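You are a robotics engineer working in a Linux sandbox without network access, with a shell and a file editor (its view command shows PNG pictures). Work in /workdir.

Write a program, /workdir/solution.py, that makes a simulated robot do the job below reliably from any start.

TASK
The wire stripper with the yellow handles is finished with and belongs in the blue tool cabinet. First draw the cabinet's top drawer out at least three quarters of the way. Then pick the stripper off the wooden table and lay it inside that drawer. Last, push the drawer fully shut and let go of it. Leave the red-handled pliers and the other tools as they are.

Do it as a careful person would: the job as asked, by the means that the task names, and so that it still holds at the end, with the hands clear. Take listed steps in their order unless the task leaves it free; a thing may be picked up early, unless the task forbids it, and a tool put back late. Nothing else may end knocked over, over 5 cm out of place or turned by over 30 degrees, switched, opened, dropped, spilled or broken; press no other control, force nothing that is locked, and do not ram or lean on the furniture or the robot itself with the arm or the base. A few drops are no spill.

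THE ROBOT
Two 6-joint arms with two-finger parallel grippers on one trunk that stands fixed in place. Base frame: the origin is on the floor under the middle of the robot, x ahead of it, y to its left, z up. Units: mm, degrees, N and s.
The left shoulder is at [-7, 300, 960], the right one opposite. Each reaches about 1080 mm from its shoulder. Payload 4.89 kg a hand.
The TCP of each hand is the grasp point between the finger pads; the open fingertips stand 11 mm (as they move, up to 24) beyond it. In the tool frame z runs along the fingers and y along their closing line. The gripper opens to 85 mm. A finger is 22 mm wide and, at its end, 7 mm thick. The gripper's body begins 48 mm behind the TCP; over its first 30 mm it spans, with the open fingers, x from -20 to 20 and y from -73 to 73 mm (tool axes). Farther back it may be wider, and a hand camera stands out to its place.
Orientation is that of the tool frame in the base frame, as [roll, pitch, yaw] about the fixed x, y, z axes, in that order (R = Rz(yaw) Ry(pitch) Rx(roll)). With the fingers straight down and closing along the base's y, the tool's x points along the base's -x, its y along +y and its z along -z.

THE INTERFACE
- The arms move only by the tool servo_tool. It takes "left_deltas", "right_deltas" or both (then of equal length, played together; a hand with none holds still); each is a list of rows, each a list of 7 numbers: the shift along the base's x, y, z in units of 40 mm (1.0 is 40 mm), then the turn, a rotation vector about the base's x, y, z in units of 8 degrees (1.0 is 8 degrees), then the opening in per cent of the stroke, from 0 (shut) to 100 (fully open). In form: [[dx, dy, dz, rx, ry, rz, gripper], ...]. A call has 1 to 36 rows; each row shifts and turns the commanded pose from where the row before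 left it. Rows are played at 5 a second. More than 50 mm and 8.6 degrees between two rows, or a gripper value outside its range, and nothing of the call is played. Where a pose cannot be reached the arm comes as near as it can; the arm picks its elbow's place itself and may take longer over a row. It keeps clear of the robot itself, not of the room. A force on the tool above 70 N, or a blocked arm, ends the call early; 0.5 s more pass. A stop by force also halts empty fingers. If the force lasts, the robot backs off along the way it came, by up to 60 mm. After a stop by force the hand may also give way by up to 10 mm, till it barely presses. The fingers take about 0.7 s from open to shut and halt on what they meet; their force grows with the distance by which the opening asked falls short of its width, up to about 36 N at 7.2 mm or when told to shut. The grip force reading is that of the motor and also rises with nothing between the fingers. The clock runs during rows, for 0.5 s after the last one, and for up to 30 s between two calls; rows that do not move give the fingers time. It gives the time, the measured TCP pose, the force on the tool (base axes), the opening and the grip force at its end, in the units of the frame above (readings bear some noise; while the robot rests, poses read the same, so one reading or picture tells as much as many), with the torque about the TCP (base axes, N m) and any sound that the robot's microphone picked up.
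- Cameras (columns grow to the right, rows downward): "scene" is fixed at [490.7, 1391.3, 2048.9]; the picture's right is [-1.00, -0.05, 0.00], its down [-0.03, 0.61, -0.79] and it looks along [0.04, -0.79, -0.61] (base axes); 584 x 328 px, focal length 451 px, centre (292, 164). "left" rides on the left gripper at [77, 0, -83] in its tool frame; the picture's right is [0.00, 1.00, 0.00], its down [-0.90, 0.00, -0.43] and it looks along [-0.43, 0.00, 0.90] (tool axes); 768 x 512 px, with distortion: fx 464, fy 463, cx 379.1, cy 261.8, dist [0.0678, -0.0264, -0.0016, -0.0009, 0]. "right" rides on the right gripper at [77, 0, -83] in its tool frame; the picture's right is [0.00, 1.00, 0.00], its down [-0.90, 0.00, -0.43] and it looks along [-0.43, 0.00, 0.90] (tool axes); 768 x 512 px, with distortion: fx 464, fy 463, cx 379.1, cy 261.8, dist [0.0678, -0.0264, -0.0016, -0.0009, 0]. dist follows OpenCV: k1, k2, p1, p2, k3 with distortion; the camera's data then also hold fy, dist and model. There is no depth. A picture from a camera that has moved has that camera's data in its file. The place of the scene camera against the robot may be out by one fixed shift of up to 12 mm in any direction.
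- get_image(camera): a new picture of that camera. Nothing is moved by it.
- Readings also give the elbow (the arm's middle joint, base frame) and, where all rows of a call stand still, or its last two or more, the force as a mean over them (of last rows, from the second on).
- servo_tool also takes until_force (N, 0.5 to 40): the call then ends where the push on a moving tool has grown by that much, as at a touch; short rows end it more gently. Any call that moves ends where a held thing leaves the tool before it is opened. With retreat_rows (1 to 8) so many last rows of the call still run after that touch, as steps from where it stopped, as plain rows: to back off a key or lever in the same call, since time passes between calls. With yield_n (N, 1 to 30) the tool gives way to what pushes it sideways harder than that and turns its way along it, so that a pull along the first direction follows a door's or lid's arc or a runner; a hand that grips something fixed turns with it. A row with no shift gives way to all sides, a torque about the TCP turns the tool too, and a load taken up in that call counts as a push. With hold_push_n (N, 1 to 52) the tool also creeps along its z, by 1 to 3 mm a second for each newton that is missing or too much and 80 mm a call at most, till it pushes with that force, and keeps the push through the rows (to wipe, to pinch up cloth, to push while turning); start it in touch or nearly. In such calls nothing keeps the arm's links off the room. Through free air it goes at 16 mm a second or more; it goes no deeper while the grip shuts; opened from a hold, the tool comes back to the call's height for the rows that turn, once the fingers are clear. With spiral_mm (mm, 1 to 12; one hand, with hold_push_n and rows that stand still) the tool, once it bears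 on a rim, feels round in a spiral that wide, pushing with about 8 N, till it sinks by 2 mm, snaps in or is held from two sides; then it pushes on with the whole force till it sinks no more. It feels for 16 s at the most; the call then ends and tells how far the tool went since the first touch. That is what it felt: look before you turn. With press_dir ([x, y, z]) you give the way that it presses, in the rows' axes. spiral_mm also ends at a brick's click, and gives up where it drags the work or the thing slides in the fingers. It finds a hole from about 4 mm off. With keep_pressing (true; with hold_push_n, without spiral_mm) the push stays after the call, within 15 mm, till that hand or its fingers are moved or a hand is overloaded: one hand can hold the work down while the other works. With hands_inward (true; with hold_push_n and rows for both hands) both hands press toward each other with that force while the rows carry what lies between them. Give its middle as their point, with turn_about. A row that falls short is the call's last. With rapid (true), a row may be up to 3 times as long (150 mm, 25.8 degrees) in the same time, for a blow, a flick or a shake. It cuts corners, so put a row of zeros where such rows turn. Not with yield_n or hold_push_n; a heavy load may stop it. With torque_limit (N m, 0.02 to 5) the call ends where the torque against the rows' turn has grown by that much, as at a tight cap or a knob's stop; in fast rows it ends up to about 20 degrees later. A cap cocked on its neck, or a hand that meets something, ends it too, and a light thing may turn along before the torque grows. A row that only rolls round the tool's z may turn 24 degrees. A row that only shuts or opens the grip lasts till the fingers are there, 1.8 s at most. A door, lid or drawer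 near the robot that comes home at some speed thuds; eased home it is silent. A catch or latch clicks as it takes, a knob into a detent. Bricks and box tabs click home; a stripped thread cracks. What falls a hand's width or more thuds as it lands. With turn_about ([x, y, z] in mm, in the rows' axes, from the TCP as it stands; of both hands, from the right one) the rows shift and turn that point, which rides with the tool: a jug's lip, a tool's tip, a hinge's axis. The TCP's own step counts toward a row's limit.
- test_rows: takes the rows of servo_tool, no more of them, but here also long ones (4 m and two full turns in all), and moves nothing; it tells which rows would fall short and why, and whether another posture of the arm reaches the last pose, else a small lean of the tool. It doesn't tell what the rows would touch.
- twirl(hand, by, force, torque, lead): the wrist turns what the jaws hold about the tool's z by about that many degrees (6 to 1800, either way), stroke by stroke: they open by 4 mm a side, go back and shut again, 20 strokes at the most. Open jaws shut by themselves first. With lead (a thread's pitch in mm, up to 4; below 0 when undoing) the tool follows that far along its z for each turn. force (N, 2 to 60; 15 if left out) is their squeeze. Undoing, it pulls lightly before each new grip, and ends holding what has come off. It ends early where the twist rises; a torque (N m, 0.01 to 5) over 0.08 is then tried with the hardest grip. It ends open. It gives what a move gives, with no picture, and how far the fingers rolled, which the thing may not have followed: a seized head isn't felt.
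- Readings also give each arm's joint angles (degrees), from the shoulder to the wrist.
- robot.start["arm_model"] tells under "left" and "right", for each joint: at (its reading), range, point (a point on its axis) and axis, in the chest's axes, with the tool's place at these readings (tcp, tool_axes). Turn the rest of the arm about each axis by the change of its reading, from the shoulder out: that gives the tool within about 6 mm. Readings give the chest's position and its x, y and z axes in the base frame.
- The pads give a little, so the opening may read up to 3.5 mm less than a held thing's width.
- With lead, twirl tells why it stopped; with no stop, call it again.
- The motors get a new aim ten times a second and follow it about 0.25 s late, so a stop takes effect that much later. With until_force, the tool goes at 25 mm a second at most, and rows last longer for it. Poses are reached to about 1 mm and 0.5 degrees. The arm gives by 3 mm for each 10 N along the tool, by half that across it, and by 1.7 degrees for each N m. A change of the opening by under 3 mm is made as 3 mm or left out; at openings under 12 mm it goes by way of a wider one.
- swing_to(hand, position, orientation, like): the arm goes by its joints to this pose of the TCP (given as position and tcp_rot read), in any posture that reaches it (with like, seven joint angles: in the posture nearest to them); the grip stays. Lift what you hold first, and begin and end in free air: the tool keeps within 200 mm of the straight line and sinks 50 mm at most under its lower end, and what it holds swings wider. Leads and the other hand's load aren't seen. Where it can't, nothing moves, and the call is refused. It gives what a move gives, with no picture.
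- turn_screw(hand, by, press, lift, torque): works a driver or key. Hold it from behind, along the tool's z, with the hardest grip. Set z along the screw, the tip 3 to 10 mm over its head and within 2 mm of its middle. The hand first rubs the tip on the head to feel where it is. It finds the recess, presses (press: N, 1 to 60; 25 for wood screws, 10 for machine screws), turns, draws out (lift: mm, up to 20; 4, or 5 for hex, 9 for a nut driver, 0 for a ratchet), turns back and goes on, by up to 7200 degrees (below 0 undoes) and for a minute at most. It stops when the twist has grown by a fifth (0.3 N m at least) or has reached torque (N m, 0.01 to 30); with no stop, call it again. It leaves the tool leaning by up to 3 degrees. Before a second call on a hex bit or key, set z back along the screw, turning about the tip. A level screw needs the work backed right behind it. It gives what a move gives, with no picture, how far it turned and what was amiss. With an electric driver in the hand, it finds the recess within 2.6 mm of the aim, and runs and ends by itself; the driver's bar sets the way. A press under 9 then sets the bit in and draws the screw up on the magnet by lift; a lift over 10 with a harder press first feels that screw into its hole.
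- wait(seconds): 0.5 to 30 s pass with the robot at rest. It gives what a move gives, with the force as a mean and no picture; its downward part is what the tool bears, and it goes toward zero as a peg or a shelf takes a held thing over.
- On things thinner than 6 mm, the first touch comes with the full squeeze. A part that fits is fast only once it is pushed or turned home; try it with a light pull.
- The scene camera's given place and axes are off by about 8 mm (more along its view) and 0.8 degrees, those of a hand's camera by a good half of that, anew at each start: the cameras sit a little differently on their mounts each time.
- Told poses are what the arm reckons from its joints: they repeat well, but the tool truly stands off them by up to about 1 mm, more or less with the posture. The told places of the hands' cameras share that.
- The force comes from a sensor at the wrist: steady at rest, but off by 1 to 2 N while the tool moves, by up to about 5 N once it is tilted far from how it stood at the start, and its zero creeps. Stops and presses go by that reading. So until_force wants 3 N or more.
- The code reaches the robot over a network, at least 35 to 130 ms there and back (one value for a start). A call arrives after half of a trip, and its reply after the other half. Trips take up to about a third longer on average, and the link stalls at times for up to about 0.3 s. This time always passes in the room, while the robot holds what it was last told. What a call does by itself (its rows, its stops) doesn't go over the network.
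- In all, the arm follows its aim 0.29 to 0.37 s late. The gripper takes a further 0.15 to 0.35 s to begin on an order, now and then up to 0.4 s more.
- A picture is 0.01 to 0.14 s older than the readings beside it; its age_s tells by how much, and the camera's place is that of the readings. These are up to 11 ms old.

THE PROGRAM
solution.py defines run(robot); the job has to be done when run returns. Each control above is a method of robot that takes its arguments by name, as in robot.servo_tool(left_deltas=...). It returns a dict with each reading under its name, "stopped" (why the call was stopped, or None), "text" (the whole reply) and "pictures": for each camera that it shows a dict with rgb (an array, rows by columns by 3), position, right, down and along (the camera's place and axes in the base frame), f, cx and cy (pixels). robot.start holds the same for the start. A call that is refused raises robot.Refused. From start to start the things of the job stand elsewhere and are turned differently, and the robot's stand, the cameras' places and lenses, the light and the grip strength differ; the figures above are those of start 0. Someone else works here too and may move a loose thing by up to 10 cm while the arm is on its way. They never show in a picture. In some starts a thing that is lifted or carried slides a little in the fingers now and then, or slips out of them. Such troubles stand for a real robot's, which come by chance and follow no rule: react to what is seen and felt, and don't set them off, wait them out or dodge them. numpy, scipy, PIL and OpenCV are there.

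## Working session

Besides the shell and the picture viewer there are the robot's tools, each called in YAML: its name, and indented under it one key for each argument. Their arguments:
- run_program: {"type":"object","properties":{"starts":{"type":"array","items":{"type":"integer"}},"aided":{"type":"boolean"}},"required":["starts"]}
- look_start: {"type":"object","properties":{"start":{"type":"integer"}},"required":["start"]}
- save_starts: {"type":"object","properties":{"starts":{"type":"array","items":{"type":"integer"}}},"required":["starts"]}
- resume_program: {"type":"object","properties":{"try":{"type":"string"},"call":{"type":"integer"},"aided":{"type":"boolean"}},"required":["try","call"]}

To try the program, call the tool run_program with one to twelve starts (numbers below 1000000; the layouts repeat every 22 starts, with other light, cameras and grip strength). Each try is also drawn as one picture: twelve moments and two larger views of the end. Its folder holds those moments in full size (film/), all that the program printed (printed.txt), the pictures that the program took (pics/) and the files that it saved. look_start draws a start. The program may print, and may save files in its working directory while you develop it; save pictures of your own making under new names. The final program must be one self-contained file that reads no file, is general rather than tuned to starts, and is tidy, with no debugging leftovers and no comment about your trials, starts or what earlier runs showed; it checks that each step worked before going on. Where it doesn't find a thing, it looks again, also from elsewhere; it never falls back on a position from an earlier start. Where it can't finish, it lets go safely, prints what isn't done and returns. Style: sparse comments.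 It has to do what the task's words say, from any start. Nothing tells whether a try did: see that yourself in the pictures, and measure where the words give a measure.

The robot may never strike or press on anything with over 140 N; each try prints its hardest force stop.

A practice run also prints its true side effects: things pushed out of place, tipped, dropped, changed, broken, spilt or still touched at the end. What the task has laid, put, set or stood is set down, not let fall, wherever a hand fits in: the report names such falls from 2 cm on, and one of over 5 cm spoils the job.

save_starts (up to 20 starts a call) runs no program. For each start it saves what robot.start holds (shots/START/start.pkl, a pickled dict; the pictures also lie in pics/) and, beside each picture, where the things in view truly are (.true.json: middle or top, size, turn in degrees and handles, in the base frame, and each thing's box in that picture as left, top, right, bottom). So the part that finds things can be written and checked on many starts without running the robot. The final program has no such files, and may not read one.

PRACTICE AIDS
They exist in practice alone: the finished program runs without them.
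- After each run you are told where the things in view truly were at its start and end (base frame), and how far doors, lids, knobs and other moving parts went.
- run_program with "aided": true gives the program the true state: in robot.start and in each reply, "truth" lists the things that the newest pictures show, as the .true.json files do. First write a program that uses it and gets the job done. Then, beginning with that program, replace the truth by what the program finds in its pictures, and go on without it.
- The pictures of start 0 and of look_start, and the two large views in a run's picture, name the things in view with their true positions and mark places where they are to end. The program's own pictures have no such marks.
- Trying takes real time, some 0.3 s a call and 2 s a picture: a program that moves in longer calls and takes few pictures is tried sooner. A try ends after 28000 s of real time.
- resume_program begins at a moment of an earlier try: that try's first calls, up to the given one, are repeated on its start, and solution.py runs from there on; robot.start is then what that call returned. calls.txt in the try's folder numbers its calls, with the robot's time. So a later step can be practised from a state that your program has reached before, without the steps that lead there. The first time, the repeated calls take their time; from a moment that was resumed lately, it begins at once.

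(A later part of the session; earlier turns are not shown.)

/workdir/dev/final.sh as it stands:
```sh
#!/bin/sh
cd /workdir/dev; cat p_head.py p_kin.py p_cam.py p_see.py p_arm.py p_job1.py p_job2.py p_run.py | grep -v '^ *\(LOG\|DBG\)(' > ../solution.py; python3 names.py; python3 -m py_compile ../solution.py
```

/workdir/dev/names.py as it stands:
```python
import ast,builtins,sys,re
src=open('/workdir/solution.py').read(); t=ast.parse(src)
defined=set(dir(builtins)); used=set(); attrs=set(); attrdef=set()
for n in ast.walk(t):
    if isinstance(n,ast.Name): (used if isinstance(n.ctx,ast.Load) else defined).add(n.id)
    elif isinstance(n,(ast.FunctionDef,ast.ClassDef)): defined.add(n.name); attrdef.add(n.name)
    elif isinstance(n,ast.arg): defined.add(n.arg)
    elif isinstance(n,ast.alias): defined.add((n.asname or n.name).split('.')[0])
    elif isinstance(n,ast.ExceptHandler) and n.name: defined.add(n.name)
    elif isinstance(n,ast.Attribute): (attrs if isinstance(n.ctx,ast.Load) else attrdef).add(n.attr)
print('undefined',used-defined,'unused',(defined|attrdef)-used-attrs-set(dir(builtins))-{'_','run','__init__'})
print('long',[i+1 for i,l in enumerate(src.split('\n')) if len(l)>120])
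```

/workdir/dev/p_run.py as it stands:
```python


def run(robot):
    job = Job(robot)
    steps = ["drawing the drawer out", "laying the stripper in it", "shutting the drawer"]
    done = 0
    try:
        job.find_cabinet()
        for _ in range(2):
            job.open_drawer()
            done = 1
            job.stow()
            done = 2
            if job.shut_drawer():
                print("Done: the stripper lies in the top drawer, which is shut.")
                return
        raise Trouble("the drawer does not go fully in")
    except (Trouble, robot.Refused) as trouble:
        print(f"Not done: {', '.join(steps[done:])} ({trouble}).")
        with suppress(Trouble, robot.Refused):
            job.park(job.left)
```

run_program:
  starts: [111,113,118,120,127,112]

```text
start 111: the program ran to its end; ended at 253 s after 101 calls; force stops 0; side effects: none; picture: runs/025_start111/film.png
truly, at the start (base frame, mm): top tool cabinet drawer middle [901.0, -320.0, 872.0], slid to 0.0 (shut 0.0, open 375.0); wire stripper middle [640.0, 215.0, 766.0], turned -165.0 degrees
truly, at the end (base frame, mm): top tool cabinet drawer middle [901.0, -320.0, 872.0], slid to 0.0 (shut 0.0, open 375.0); wire stripper middle [901.0, -214.0, 858.0], turned 3.0 degrees; medium claw finger middle [537.0, 563.0, 1069.0], turned to 0.0 degrees (shut 26.0, open -9.0); short claw finger middle [676.0, 520.0, 1074.0], turned to 0.0 degrees (shut 26.0, open -9.0); long claw finger middle [646.0, 667.0, 1062.0], turned to 0.0 degrees (shut 26.0, open -9.0); claw hub middle [618.0, 576.0, 956.0], slid to -0.0 (shut -16.0, open 5.0)
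truly, parts that move: top tool cabinet drawer slides from 0 (shut) to 375 (open) mm: 0 at the start, 0 to 307.4 on the way, 0 at the end; medium claw finger turns from 26 (shut) to -9 (open) degrees: 0 at the start, 0 to 0 on the way, 0 at the end; short claw finger turns from 26 (shut) to -9 (open) degrees: 0 at the start, 0 to 0 on the way, 0 at the end; long claw finger turns from 26 (shut) to -9 (open) degrees: 0 at the start, 0 to 0 on the way, 0 at the end; claw hub slides from -16 (shut) to 5 (open) mm: -0 at the start, -0 to -0 on the way, -0 at the end; stripper handle turns from 7 (shut) to 105 (open) degrees: 90 at the start, 75.4 to 91.2 on the way, 75.4 at the end; second tool cabinet drawer slides from 0 (shut) to 375 (open) mm: 0 at the start, 0 to 0 on the way, 0 at the end; third tool cabinet drawer slides from 0 (shut) to 375 (open) mm: 0 at the start, 0 to 0 on the way, 0 at the end
test release [ -70.  590. 1026.]
Setback: test release.
Done: the stripper lies in the top drawer, which is shut.

start 113: the program ran to its end; ended at 238 s after 99 calls; force stops 0; side effects: none; picture: runs/025_start113/film.png
truly, at the start (base frame, mm): top tool cabinet drawer middle [951.0, -320.0, 872.0], slid to 0.0 (shut 0.0, open 375.0); wire stripper middle [678.0, 209.0, 766.0], turned -135.0 degrees
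truly, at the end (base frame, mm): top tool cabinet drawer middle [951.0, -320.0, 872.0], slid to -0.0 (shut 0.0, open 375.0); wire stripper middle [902.0, -122.0, 858.0], turned -84.0 degrees; medium claw finger middle [587.0, 563.0, 1069.0], turned to 0.0 degrees (shut 26.0, open -9.0); short claw finger middle [726.0, 520.0, 1074.0], turned to 0.0 degrees (shut 26.0, open -9.0)
truly, parts that move: top tool cabinet drawer slides from 0 (shut) to 375 (open) mm: 0 at the start, 0 to 307.5 on the way, -0 at the end; medium claw finger turns from 26 (shut) to -9 (open) degrees: 0 at the start, 0 to 0 on the way, 0 at the end; short claw finger turns from 26 (shut) to -9 (open) degrees: 0 at the start, 0 to 0 on the way, 0 at the end; stripper handle turns from 7 (shut) to 105 (open) degrees: 90 at the start, 77.3 to 90 on the way, 77.3 at the end; second tool cabinet drawer slides from 0 (shut) to 375 (open) mm: 0 at the start, 0 to 0 on the way, 0 at the end; third tool cabinet drawer slides from 0 (shut) to 375 (open) mm: 0 at the start, 0 to 0 on the way, 0 at the end; fourth tool cabinet drawer slides from 0 (shut) to 375 (open) mm: 0 at the start, 0 to 0 on the way, 0 at the end; pliers handle turns from 0 (shut) to 48 (open) degrees: 34 at the start, 34 to 34 on the way, 34 at the end
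test release [ -78.  578. 1024.]
Setback: test release.
Done: the stripper lies in the top drawer, which is shut.

start 118: the program ran to its end; ended at 241 s after 102 calls; force stops 0; side effects: none; picture: runs/025_start118/film.png
truly, at the start (base frame, mm): top tool cabinet drawer middle [1001.0, -320.0, 872.0], slid to 0.0 (shut 0.0, open 375.0); wire stripper middle [711.0, 204.0, 766.0], turned -36.0 degrees; stripper handle middle [712.0, 304.0, 766.0], turned to 90.0 degrees (shut 7.0, open 105.0)
truly, at the end (base frame, mm): top tool cabinet drawer middle [1001.0, -320.0, 872.0], slid to -0.0 (shut 0.0, open 375.0); wire stripper middle [971.0, -121.0, 858.0], turned -79.0 degrees; medium claw finger middle [637.0, 563.0, 1069.0], turned to 0.0 degrees (shut 26.0, open -9.0)
truly, parts that move: top tool cabinet drawer slides from 0 (shut) to 375 (open) mm: 0 at the start, 0 to 306.8 on the way, -0 at the end; stripper handle turns from 7 (shut) to 105 (open) degrees: 90 at the start, 77.9 to 90.2 on the way, 78.7 at the end; medium claw finger turns from 26 (shut) to -9 (open) degrees: 0 at the start, 0 to 0 on the way, 0 at the end; second tool cabinet drawer slides from 0 (shut) to 375 (open) mm: 0 at the start, 0 to 0 on the way, 0 at the end; third tool cabinet drawer slides from 0 (shut) to 375 (open) mm: 0 at the start, 0 to 0 on the way, 0 at the end; fourth tool cabinet drawer slides from 0 (shut) to 375 (open) mm: 0 at the start, 0 to 0 on the way, 0 at the end; short claw finger turns from 26 (shut) to -9 (open) degrees: 0 at the start, 0 to 0 on the way, 0 at the end; claw hub slides from -16 (shut) to 5 (open) mm: -0 at the start, -0 to -0 on the way, -0 at the end
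test release [ -62.  574. 1025.]
Setback: test release.
Done: the stripper lies in the top drawer, which is shut.

start 120: the program ran to its end; ended at 254 s after 102 calls; force stops 0; side effects: none; picture: runs/025_start120/film.png
truly, at the start (base frame, mm): top tool cabinet drawer middle [1001.0, -270.0, 872.0], slid to 0.0 (shut 0.0, open 375.0); wire stripper middle [792.0, 253.0, 766.0], turned -17.0 degrees
truly, at the end (base frame, mm): top tool cabinet drawer middle [1001.0, -270.0, 872.0], slid to 0.0 (shut 0.0, open 375.0); wire stripper middle [997.0, -146.0, 858.0], turned 135.0 degrees; medium claw finger middle [638.0, 613.0, 1069.0], turned to 0.0 degrees (shut 26.0, open -9.0)
truly, parts that move: top tool cabinet drawer slides from 0 (shut) to 375 (open) mm: 0 at the start, 0 to 307.3 on the way, 0 at the end; medium claw finger turns from 26 (shut) to -9 (open) degrees: 0 at the start, 0 to 0 on the way, 0 at the end; second tool cabinet drawer slides from 0 (shut) to 375 (open) mm: 0 at the start, 0 to 0 on the way, 0 at the end; third tool cabinet drawer slides from 0 (shut) to 375 (open) mm: 0 at the start, 0 to 0 on the way, 0 at the end; fourth tool cabinet drawer slides from 0 (shut) to 375 (open) mm: 0 at the start, 0 to 0 on the way, 0 at the end; short claw finger turns from 26 (shut) to -9 (open) degrees: 0 at the start, 0 to 0 on the way, 0 at the end; stripper handle turns from 7 (shut) to 105 (open) degrees: 85.9 at the start, 46 to 86.2 on the way, 46 at the end; claw hub slides from -16 (shut) to 5 (open) mm: -0 at the start, -0 to -0 on the way, -0 at the end
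test release [ -11.  601. 1026.]
Setback: test release.
Done: the stripper lies in the top drawer, which is shut.

start 127: the program ran to its end; ended at 232 s after 99 calls; force stops 0; side effects: wrench was pushed out of place; picture: runs/025_start127/film.png
truly, at the start (base frame, mm): top tool cabinet drawer middle [901.0, -320.0, 872.0], slid to 0.0 (shut 0.0, open 375.0); wire stripper middle [665.0, 199.0, 766.0], turned 4.0 degrees
truly, at the end (base frame, mm): top tool cabinet drawer middle [901.0, -320.0, 872.0], slid to -0.0 (shut 0.0, open 375.0); wire stripper middle [858.0, -204.0, 858.0], turned -39.0 degrees; medium claw finger middle [537.0, 563.0, 1069.0], turned to 0.0 degrees (shut 26.0, open -9.0)
truly, parts that move: top tool cabinet drawer slides from 0 (shut) to 375 (open) mm: 0 at the start, 0 to 307.1 on the way, -0 at the end; medium claw finger turns from 26 (shut) to -9 (open) degrees: 0 at the start, 0 to 0 on the way, 0 at the end; second tool cabinet drawer slides from 0 (shut) to 375 (open) mm: 0 at the start, 0 to 0 on the way, 0 at the end; stripper handle turns from 7 (shut) to 105 (open) degrees: 90 at the start, 89.4 to 94.8 on the way, 94.7 at the end; third tool cabinet drawer slides from 0 (shut) to 375 (open) mm: 0 at the start, 0 to 0 on the way, 0 at the end; fourth tool cabinet drawer slides from 0 (shut) to 375 (open) mm: 0 at the start, 0 to 0 on the way, 0 at the end; pliers handle turns from 0 (shut) to 48 (open) degrees: 34 at the start, 34 to 37.2 on the way, 37.2 at the end; claw hub slides from -16 (shut) to 5 (open) mm: -0 at the start, -0 to -0 on the way, -0 at the end
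test release [ -23.  595. 1024.]
Setback: test release.
Done: the stripper lies in the top drawer, which is shut.

start 112: the program ran to its end; ended at 236 s after 99 calls; force stops 0; side effects: none; picture: runs/025_start112/film.png
truly, at the start (base frame, mm): top tool cabinet drawer middle [934.0, 482.0, 872.0], slid to 0.0 (shut 0.0, open 375.0); wire stripper middle [376.0, 701.0, 766.0], turned -68.0 degrees
truly, at the end (base frame, mm): top tool cabinet drawer middle [934.0, 482.0, 872.0], slid to -0.0 (shut 0.0, open 375.0); wire stripper middle [822.0, 538.0, 858.0], turned 6.0 degrees
truly, parts that move: top tool cabinet drawer slides from 0 (shut) to 375 (open) mm: 0 at the start, 0 to 307.6 on the way, -0 at the end; second tool cabinet drawer slides from 0 (shut) to 375 (open) mm: 0 at the start, 0 to 0 on the way, 0 at the end; third tool cabinet drawer slides from 0 (shut) to 375 (open) mm: 0 at the start, 0 to 0 on the way, 0 at the end; fourth tool cabinet drawer slides from 0 (shut) to 375 (open) mm: 0 at the start, 0 to 0 on the way, 0 at the end; short claw finger turns from 26 (shut) to -9 (open) degrees: 0 at the start, 0 to 0 on the way, 0 at the end; medium claw finger turns from 26 (shut) to -9 (open) degrees: 0 at the start, 0 to 0 on the way, 0 at the end; claw hub slides from -16 (shut) to 5 (open) mm: -0 at the start, -0 to -0 on the way, -0 at the end; stripper handle turns from 7 (shut) to 105 (open) degrees: 90 at the start, 88.9 to 92.1 on the way, 91.4 at the end
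test release [ -44.  600. 1025.]
Setback: test release.
Done: the stripper lies in the top drawer, which is shut.
```

```bash
cd /workdir/runs/025_start127; ls pics/*.png | tr '\n' ' '; python3 - <<'E'
from PIL import Image
import glob
fs=sorted(glob.glob('pics/*_left.png'))
sel=[fs[i] for i in (2,6,10,14,17,18)]
print(sel)
im=Image.new('RGB',(576*2,384*3))
for i,f in enumerate(sel):
    im.paste(Image.open(f).resize((576,384)),((i%2)*576,(i//2)*384))
im.save('/workdir/dev/m.png')
E
grep '^# \(found\|hover\|gripped\|down\|option\)' log.txt
```

```text
pics/000_left.png pics/000_right.png pics/000_scene.png pics/005_left.png pics/028_left.png pics/030_left.png pics/032_left.png pics/033_scene.png pics/035_left.png pics/039_left.png pics/041_left.png pics/044_left.png pics/049_left.png pics/064_left.png pics/066_left.png pics/068_left.png pics/071_left.png pics/074_left.png pics/076_left.png pics/079_left.png pics/084_left.png pics/104_left.png pics/106_left.png pics/108_left.png ['pics/028_left.png', 'pics/039_left.png', 'pics/064_left.png', 'pics/074_left.png', 'pics/084_left.png', 'pics/104_left.png']
# found False -346.3 16.0 6.1 7.7
# option 0 -1 37.7 14.0 [-46.8 518.1 785. ]
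# option 1 1 37.7 14.4 [-133.7  595.1  785. ]
# option 1 -1 37.7 14.4 [-133.7  595.1  785. ]
# hover 91.4 [0.  1.3 0. ] 2.3
# gripped [-0.3 -0.2 -0.9] 14.5
# found False -385.3 11.0 5.2 9.9
# option 0 1 15.7 9.0 [-56.4 670.8 785. ]
# option 0 -1 15.7 9.0 [-56.4 670.8 785. ]
# option 1 1 37.7 11.8 [-63.4 519.  785. ]
# option 1 -1 37.7 12.0 [-63.4 519.  785. ]
# hover 96.0 [ 0.6 -0.   0. ] -0.3
# gripped [ 0.1  0.2 -1. ] 14.5
# down [ 0.6 -0.2 -1.3] [-167.4   98.   877. ] 14.5
# found True 16.9 10.7 3.2 7.9
```

View /workdir/dev/m.png

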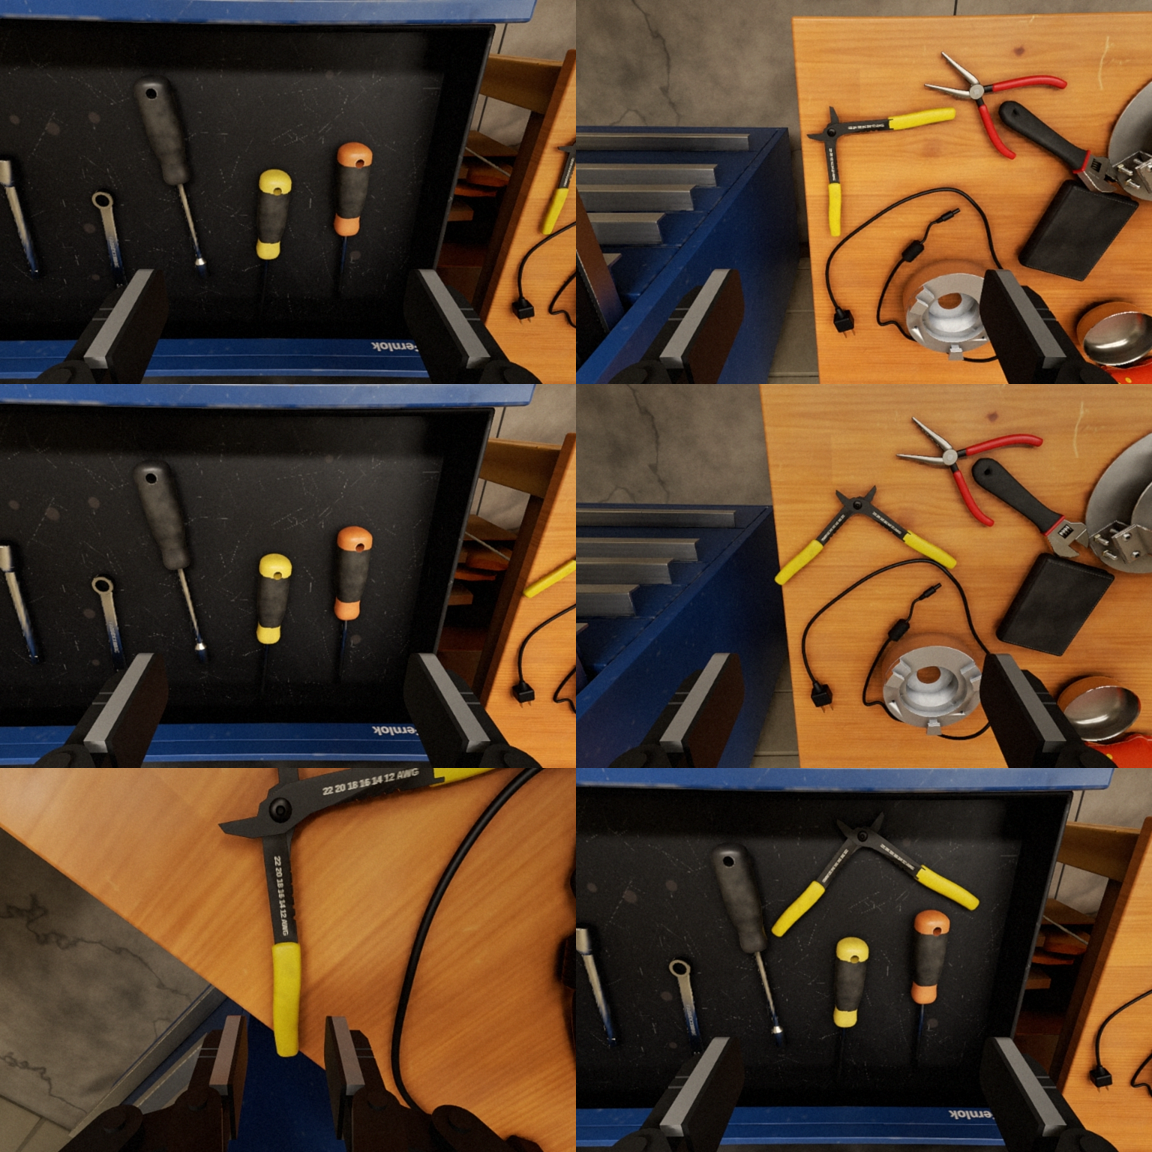

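```bash
cd /workdir/dev; ./final.sh; cp ../solution.py sol_v5.py; grep -c 'DROP\|LOG\|DBG' ../solution.py
```

```text
undefined set() unused set()
long []
0
```

run_program:
  starts: [220,221,222,223,224,225,226,227,228,229,230]

```text
start 220: the program ran to its end; ended at 190 s after 72 calls; force stops 0; side effects: none; picture: runs/026_start220/film.png
truly, at the start (base frame, mm): top tool cabinet drawer middle [901.0, -320.0, 872.0], slid to 0.0 (shut 0.0, open 375.0); wire stripper middle [661.0, 237.0, 766.0], turned -123.0 degrees
truly, at the end (base frame, mm): top tool cabinet drawer middle [901.0, -320.0, 872.0], slid to 0.0 (shut 0.0, open 375.0); wire stripper middle [864.0, -204.0, 858.0], turned -35.0 degrees
truly, parts that move: top tool cabinet drawer slides from 0 (shut) to 375 (open) mm: 0 at the start, 0 to 306.6 on the way, 0 at the end; second tool cabinet drawer slides from 0 (shut) to 375 (open) mm: 0 at the start, 0 to 0 on the way, 0 at the end; stripper handle turns from 7 (shut) to 105 (open) degrees: 90 at the start, 90 to 90.2 on the way, 90.2 at the end; third tool cabinet drawer slides from 0 (shut) to 375 (open) mm: 0 at the start, 0 to 0 on the way, 0 at the end; fourth tool cabinet drawer slides from 0 (shut) to 375 (open) mm: 0 at the start, 0 to 0 on the way, 0 at the end; claw hub slides from -16 (shut) to 5 (open) mm: -0 at the start, -0 to -0 on the way, -0 at the end; pliers handle turns from 0 (shut) to 48 (open) degrees: 34 at the start, 34 to 34 on the way, 34 at the end; thumb screw turns from -900 (shut) to 540 (open) degrees: 0 at the start, 0 to 0 on the way, 0 at the end
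Done: the stripper lies in the top drawer, which is shut.

start 221: the program ran to its end; ended at 198 s after 72 calls; force stops 0; side effects: none; picture: runs/026_start221/film.png
truly, at the start (base frame, mm): top tool cabinet drawer middle [901.0, -320.0, 872.0], slid to 0.0 (shut 0.0, open 375.0); wire stripper middle [640.0, 215.0, 766.0], turned -165.0 degrees
truly, at the end (base frame, mm): top tool cabinet drawer middle [901.0, -320.0, 872.0], slid to -0.0 (shut 0.0, open 375.0); wire stripper middle [866.0, -201.0, 858.0], turned -34.0 degrees; medium claw finger middle [537.0, 563.0, 1069.0], turned to 0.0 degrees (shut 26.0, open -9.0); short claw finger middle [676.0, 520.0, 1074.0], turned to 0.0 degrees (shut 26.0, open -9.0); long claw finger middle [646.0, 667.0, 1062.0], turned to 0.0 degrees (shut 26.0, open -9.0); claw hub middle [618.0, 576.0, 956.0], slid to -0.0 (shut -16.0, open 5.0)
truly, parts that move: top tool cabinet drawer slides from 0 (shut) to 375 (open) mm: 0 at the start, 0 to 307.7 on the way, -0 at the end; medium claw finger turns from 26 (shut) to -9 (open) degrees: 0 at the start, 0 to 0 on the way, 0 at the end; short claw finger turns from 26 (shut) to -9 (open) degrees: 0 at the start, 0 to 0 on the way, 0 at the end; long claw finger turns from 26 (shut) to -9 (open) degrees: 0 at the start, 0 to 0 on the way, 0 at the end; claw hub slides from -16 (shut) to 5 (open) mm: -0 at the start, -0 to -0 on the way, -0 at the end; stripper handle turns from 7 (shut) to 105 (open) degrees: 90 at the start, 90 to 91.3 on the way, 91.3 at the end; second tool cabinet drawer slides from 0 (shut) to 375 (open) mm: 0 at the start, 0 to 0 on the way, 0 at the end; third tool cabinet drawer slides from 0 (shut) to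 375 (open) mm: 0 at the start, 0 to 0 on the way, 0 at the end
Done: the stripper lies in the top drawer, which is shut.

start 222: the program ran to its end; ended at 192 s after 71 calls; force stops 0; side effects: none; picture: runs/026_start222/film.png
truly, at the start (base frame, mm): top tool cabinet drawer middle [934.0, 482.0, 872.0], slid to 0.0 (shut 0.0, open 375.0); wire stripper middle [376.0, 701.0, 766.0], turned -68.0 degrees
truly, at the end (base frame, mm): top tool cabinet drawer middle [934.0, 482.0, 872.0], slid to -0.0 (shut 0.0, open 375.0); wire stripper middle [826.0, 537.0, 858.0], turned 11.0 degrees
truly, parts that move: top tool cabinet drawer slides from 0 (shut) to 375 (open) mm: 0 at the start, 0 to 307.2 on the way, -0 at the end; second tool cabinet drawer slides from 0 (shut) to 375 (open) mm: 0 at the start, 0 to 0 on the way, 0 at the end; third tool cabinet drawer slides from 0 (shut) to 375 (open) mm: 0 at the start, 0 to 0 on the way, 0 at the end; fourth tool cabinet drawer slides from 0 (shut) to 375 (open) mm: 0 at the start, 0 to 0 on the way, 0 at the end; short claw finger turns from 26 (shut) to -9 (open) degrees: 0 at the start, 0 to 0 on the way, 0 at the end; medium claw finger turns from 26 (shut) to -9 (open) degrees: 0 at the start, 0 to 0 on the way, 0 at the end; stripper handle turns from 7 (shut) to 105 (open) degrees: 90 at the start, 90 to 90.8 on the way, 90.7 at the end; claw hub slides from -16 (shut) to 5 (open) mm: -0 at the start, -0 to -0 on the way, -0 at the end
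Done: the stripper lies in the top drawer, which is shut.

start 223: the program ran to its end; ended at 194 s after 72 calls; force stops 0; side effects: none; picture: runs/026_start223/film.png
truly, at the start (base frame, mm): top tool cabinet drawer middle [951.0, -320.0, 872.0], slid to 0.0 (shut 0.0, open 375.0); wire stripper middle [678.0, 209.0, 766.0], turned -135.0 degrees
truly, at the end (base frame, mm): top tool cabinet drawer middle [951.0, -320.0, 872.0], slid to -0.0 (shut 0.0, open 375.0); wire stripper middle [914.0, -199.0, 858.0], turned -34.0 degrees; medium claw finger middle [587.0, 563.0, 1069.0], turned to 0.0 degrees (shut 26.0, open -9.0); short claw finger middle [726.0, 520.0, 1074.0], turned to 0.0 degrees (shut 26.0, open -9.0)
truly, parts that move: top tool cabinet drawer slides from 0 (shut) to 375 (open) mm: 0 at the start, 0 to 307.5 on the way, -0 at the end; medium claw finger turns from 26 (shut) to -9 (open) degrees: 0 at the start, 0 to 0 on the way, 0 at the end; short claw finger turns from 26 (shut) to -9 (open) degrees: 0 at the start, 0 to 0 on the way, 0 at the end; second tool cabinet drawer slides from 0 (shut) to 375 (open) mm: 0 at the start, 0 to 0 on the way, 0 at the end; third tool cabinet drawer slides from 0 (shut) to 375 (open) mm: 0 at the start, 0 to 0 on the way, 0 at the end; stripper handle turns from 7 (shut) to 105 (open) degrees: 90 at the start, 90 to 90.3 on the way, 90.3 at the end; fourth tool cabinet drawer slides from 0 (shut) to 375 (open) mm: 0 at the start, 0 to 0 on the way, 0 at the end; pliers handle turns from 0 (shut) to 48 (open) degrees: 34 at the start, 34 to 34 on the way, 34 at the end
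Done: the stripper lies in the top drawer, which is shut.

start 224: the program ran to its end; ended at 181 s after 72 calls; force stops 0; side effects: none; picture: runs/026_start224/film.png
truly, at the start (base frame, mm): top tool cabinet drawer middle [899.0, 447.0, 872.0], slid to 0.0 (shut 0.0, open 375.0); wire stripper middle [351.0, 669.0, 766.0], turned 35.0 degrees; stripper handle middle [257.0, 703.0, 766.0], turned to 90.0 degrees (shut 7.0, open 105.0); ferrite bead middle [367.0, 785.0, 768.0], turned 7.0 degrees; plug tail middle [337.0, 779.0, 766.0]; pliers handle middle [202.0, 715.0, 764.0], turned to 34.0 degrees (shut 0.0, open 48.0); barrel plug middle [305.0, 779.0, 764.0], turned -12.0 degrees; long-nose pliers middle [178.0, 694.0, 765.0], turned 126.0 degrees; adapter plug middle [508.0, 797.0, 769.0], turned -25.0 degrees
truly, at the end (base frame, mm): top tool cabinet drawer middle [899.0, 447.0, 872.0], slid to -0.0 (shut 0.0, open 375.0); wire stripper middle [788.0, 505.0, 858.0], turned 11.0 degrees
truly, parts that move: top tool cabinet drawer slides from 0 (shut) to 375 (open) mm: 0 at the start, 0 to 306.9 on the way, -0 at the end; stripper handle turns from 7 (shut) to 105 (open) degrees: 90 at the start, 90 to 90.4 on the way, 90.1 at the end; pliers handle turns from 0 (shut) to 48 (open) degrees: 34 at the start, 34 to 34 on the way, 34 at the end; second tool cabinet drawer slides from 0 (shut) to 375 (open) mm: 0 at the start, 0 to 0 on the way, 0 at the end; third tool cabinet drawer slides from 0 (shut) to 375 (open) mm: 0 at the start, 0 to 0 on the way, 0 at the end; fourth tool cabinet drawer slides from 0 (shut) to 375 (open) mm: 0 at the start, 0 to 0 on the way, 0 at the end; claw hub slides from -16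 (shut) to 5 (open) mm: -0 at the start, -0 to -0 on the way, -0 at the end; short claw finger turns from 26 (shut) to -9 (open) degrees: 0 at the start, 0 to 0 on the way, 0 at the end
Done: the stripper lies in the top drawer, which is shut.

start 225: the program ran to its end; ended at 190 s after 71 calls; force stops 0; side effects: none; picture: runs/026_start225/film.png
truly, at the start (base frame, mm): top tool cabinet drawer middle [934.0, 482.0, 872.0], slid to 0.0 (shut 0.0, open 375.0); wire stripper middle [350.0, 689.0, 766.0], turned -36.0 degrees
truly, at the end (base frame, mm): top tool cabinet drawer middle [934.0, 482.0, 872.0], slid to -0.0 (shut 0.0, open 375.0); wire stripper middle [826.0, 540.0, 858.0], turned 11.0 degrees
truly, parts that move: top tool cabinet drawer slides from 0 (shut) to 375 (open) mm: 0 at the start, 0 to 305.9 on the way, -0 at the end; second tool cabinet drawer slides from 0 (shut) to 375 (open) mm: 0 at the start, 0 to 0 on the way, 0 at the end; third tool cabinet drawer slides from 0 (shut) to 375 (open) mm: 0 at the start, 0 to 0 on the way, 0 at the end; fourth tool cabinet drawer slides from 0 (shut) to 375 (open) mm: 0 at the start, 0 to 0 on the way, 0 at the end; short claw finger turns from 26 (shut) to -9 (open) degrees: 0 at the start, 0 to 0 on the way, 0 at the end; medium claw finger turns from 26 (shut) to -9 (open) degrees: 0 at the start, 0 to 0 on the way, 0 at the end; claw hub slides from -16 (shut) to 5 (open) mm: -0 at the start, -0 to -0 on the way, -0 at the end; stripper handle turns from 7 (shut) to 105 (open) degrees: 93.4 at the start, 93.4 to 94.5 on the way, 94.5 at the end
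Done: the stripper lies in the top drawer, which is shut.

start 226: the program ran to its end; ended at 188 s after 70 calls; force stops 0; side effects: none; picture: runs/026_start226/film.png
truly, at the start (base frame, mm): top tool cabinet drawer middle [951.0, -320.0, 872.0], slid to 0.0 (shut 0.0, open 375.0); wire stripper middle [685.0, 216.0, 766.0], turned -25.0 degrees
truly, at the end (base frame, mm): top tool cabinet drawer middle [951.0, -320.0, 872.0], slid to 0.0 (shut 0.0, open 375.0); wire stripper middle [916.0, -204.0, 858.0], turned -34.0 degrees; medium claw finger middle [587.0, 563.0, 1069.0], turned to 0.0 degrees (shut 26.0, open -9.0); short claw finger middle [726.0, 520.0, 1074.0], turned to 0.0 degrees (shut 26.0, open -9.0)
truly, parts that move: top tool cabinet drawer slides from 0 (shut) to 375 (open) mm: 0 at the start, 0 to 306.9 on the way, 0 at the end; medium claw finger turns from 26 (shut) to -9 (open) degrees: 0 at the start, 0 to 0 on the way, 0 at the end; short claw finger turns from 26 (shut) to -9 (open) degrees: 0 at the start, 0 to 0 on the way, 0 at the end; second tool cabinet drawer slides from 0 (shut) to 375 (open) mm: 0 at the start, 0 to 0 on the way, 0 at the end; third tool cabinet drawer slides from 0 (shut) to 375 (open) mm: 0 at the start, 0 to 0 on the way, 0 at the end; stripper handle turns from 7 (shut) to 105 (open) degrees: 90 at the start, 90 to 90.3 on the way, 90.2 at the end; fourth tool cabinet drawer slides from 0 (shut) to 375 (open) mm: 0 at the start, 0 to 0 on the way, 0 at the end; claw hub slides from -16 (shut) to 5 (open) mm: -0 at the start, -0 to -0 on the way, -0 at the end
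Done: the stripper lies in the top drawer, which is shut.

start 227: the program ran to its end; ended at 238 s after 99 calls; force stops 0; side effects: none; picture: runs/026_start227/film.png
truly, at the start (base frame, mm): top tool cabinet drawer middle [901.0, -320.0, 872.0], slid to 0.0 (shut 0.0, open 375.0); wire stripper middle [668.0, 230.0, 766.0], turned -70.0 degrees
truly, at the end (base frame, mm): top tool cabinet drawer middle [901.0, -320.0, 872.0], slid to -0.0 (shut 0.0, open 375.0); wire stripper middle [872.0, -211.0, 858.0], turned -25.0 degrees; medium claw finger middle [538.0, 563.0, 1069.0], turned to 0.0 degrees (shut 26.0, open -9.0); short claw finger middle [676.0, 520.0, 1074.0], turned to 0.0 degrees (shut 26.0, open -9.0); long claw finger middle [646.0, 667.0, 1062.0], turned to 0.0 degrees (shut 26.0, open -9.0); claw hub middle [618.0, 576.0, 956.0], slid to -0.0 (shut -16.0, open 5.0)
truly, parts that move: top tool cabinet drawer slides from 0 (shut) to 375 (open) mm: 0 at the start, 0 to 306.7 on the way, -0 at the end; medium claw finger turns from 26 (shut) to -9 (open) degrees: 0 at the start, 0 to 0 on the way, 0 at the end; short claw finger turns from 26 (shut) to -9 (open) degrees: 0 at the start, 0 to 0 on the way, 0 at the end; long claw finger turns from 26 (shut) to -9 (open) degrees: 0 at the start, 0 to 0 on the way, 0 at the end; claw hub slides from -16 (shut) to 5 (open) mm: -0 at the start, -0 to -0 on the way, -0 at the end; second tool cabinet drawer slides from 0 (shut) to 375 (open) mm: 0 at the start, 0 to 0 on the way, 0 at the end; third tool cabinet drawer slides from 0 (shut) to 375 (open) mm: 0 at the start, 0 to 0 on the way, 0 at the end; stripper handle turns from 7 (shut) to 105 (open) degrees: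 89.8 at the start, 89.8 to 99.9 on the way, 99.8 at the end
Setback: the left hand did not get to [ 706.  281. 1025.]: stopped in row 7 (left hand): the held thing left the tool; the commanded pose is now the measured one.
Done: the stripper lies in the top drawer, which is shut.

start 228: the program ran to its end; ended at 192 s after 73 calls; force stops 0; side effects: none; picture: runs/026_start228/film.png
truly, at the start (base frame, mm): top tool cabinet drawer middle [1001.0, -320.0, 872.0], slid to 0.0 (shut 0.0, open 375.0); wire stripper middle [711.0, 204.0, 766.0], turned -36.0 degrees
truly, at the end (base frame, mm): top tool cabinet drawer middle [1001.0, -320.0, 872.0], slid to -0.0 (shut 0.0, open 375.0); wire stripper middle [953.0, -126.0, 858.0], turned -90.0 degrees
truly, parts that move: top tool cabinet drawer slides from 0 (shut) to 375 (open) mm: 0 at the start, 0 to 307.2 on the way, -0 at the end; second tool cabinet drawer slides from 0 (shut) to 375 (open) mm: 0 at the start, 0 to 0 on the way, 0 at the end; third tool cabinet drawer slides from 0 (shut) to 375 (open) mm: 0 at the start, 0 to 0 on the way, 0 at the end; fourth tool cabinet drawer slides from 0 (shut) to 375 (open) mm: 0 at the start, 0 to 0 on the way, 0 at the end; short claw finger turns from 26 (shut) to -9 (open) degrees: 0 at the start, 0 to 0 on the way, 0 at the end; medium claw finger turns from 26 (shut) to -9 (open) degrees: 0 at the start, 0 to 0 on the way, 0 at the end; claw hub slides from -16 (shut) to 5 (open) mm: -0 at the start, -0 to -0 on the way, -0 at the end; stripper handle turns from 7 (shut) to 105 (open) degrees: 90 at the start, 90 to 90.3 on the way, 90.2 at the end
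Done: the stripper lies in the top drawer, which is shut.

start 229: the program ran to its end; ended at 234 s after 99 calls; force stops 0; side effects: none; picture: runs/026_start229/film.png
truly, at the start (base frame, mm): top tool cabinet drawer middle [951.0, -320.0, 872.0], slid to 0.0 (shut 0.0, open 375.0); wire stripper middle [756.0, 217.0, 768.0], turned 13.0 degrees
truly, at the end (base frame, mm): top tool cabinet drawer middle [951.0, -320.0, 872.0], slid to 0.0 (shut 0.0, open 375.0); wire stripper middle [957.0, -232.0, 858.0], turned -6.0 degrees
truly, parts that move: top tool cabinet drawer slides from 0 (shut) to 375 (open) mm: 0 at the start, 0 to 306.5 on the way, 0 at the end; second tool cabinet drawer slides from 0 (shut) to 375 (open) mm: 0 at the start, 0 to 0 on the way, 0 at the end; third tool cabinet drawer slides from 0 (shut) to 375 (open) mm: 0 at the start, 0 to 0 on the way, 0 at the end; fourth tool cabinet drawer slides from 0 (shut) to 375 (open) mm: 0 at the start, 0 to 0 on the way, 0 at the end; claw hub slides from -16 (shut) to 5 (open) mm: -0 at the start, -0 to -0 on the way, -0 at the end; stripper handle turns from 7 (shut) to 105 (open) degrees: 88.4 at the start, 88.2 to 90.5 on the way, 90.3 at the end; pliers handle turns from 0 (shut) to 48 (open) degrees: 34 at the start, 34 to 34 on the way, 34 at the end; thumb screw turns from -900 (shut) to 540 (open) degrees: 0 at the start, 0 to 0 on the way, 0 at the end
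Setback: the left hand did not get to [684. 284. 824.]: stopped in row 8 (left hand): the held thing left the tool; the commanded pose is now the measured one.
Done: the stripper lies in the top drawer, which is shut.

start 230: the program ran to its end; ended at 242 s after 100 calls; force stops 0; side effects: none; picture: runs/026_start230/film.png
truly, at the start (base frame, mm): top tool cabinet drawer middle [1001.0, -270.0, 872.0], slid to 0.0 (shut 0.0, open 375.0); wire stripper middle [792.0, 254.0, 766.0], turned -17.0 degrees; stripper handle middle [766.0, 347.0, 773.0], turned to 85.9 degrees (shut 7.0, open 105.0)
truly, at the end (base frame, mm): top tool cabinet drawer middle [1001.0, -270.0, 872.0], slid to -0.0 (shut 0.0, open 375.0); wire stripper middle [959.0, -143.0, 858.0], turned -40.0 degrees; medium claw finger middle [637.0, 613.0, 1069.0], turned to 0.0 degrees (shut 26.0, open -9.0)
truly, parts that move: top tool cabinet drawer slides from 0 (shut) to 375 (open) mm: 0 at the start, 0 to 307.4 on the way, -0 at the end; stripper handle turns from 7 (shut) to 105 (open) degrees: 85.9 at the start, 85.9 to 88.7 on the way, 88.7 at the end; medium claw finger turns from 26 (shut) to -9 (open) degrees: 0 at the start, 0 to 0 on the way, 0 at the end; second tool cabinet drawer slides from 0 (shut) to 375 (open) mm: 0 at the start, 0 to 0 on the way, 0 at the end; third tool cabinet drawer slides from 0 (shut) to 375 (open) mm: 0 at the start, 0 to 0 on the way, 0 at the end; fourth tool cabinet drawer slides from 0 (shut) to 375 (open) mm: 0 at the start, 0 to 0 on the way, 0 at the end; short claw finger turns from 26 (shut) to -9 (open) degrees: 0 at the start, 0 to 0 on the way, 0 at the end; claw hub slides from -16 (shut) to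 5 (open) mm: -0 at the start, -0 to -0 on the way, -0 at the end
Setback: the left hand did not get to [814. 245. 825.]: stopped in row 8 (left hand): the held thing left the tool; the commanded pose is now the measured one.
Done: the stripper lies in the top drawer, which is shut.
```

```bash
cd /workdir/runs; python3 - <<'E'
from PIL import Image
import glob
im=Image.new('RGB',(480*3,320*3))
for r,run in enumerate(['026_start227','026_start229','026_start230']):
    fs=sorted(glob.glob(run+'/pics/*_left.png'))
    for i,k in enumerate((6,9,14)):
        im.paste(Image.open(fs[k]).resize((480,320)),(i*480,r*320))
im.save('/workdir/dev/m.png')
E
```

```text
(no output)
```

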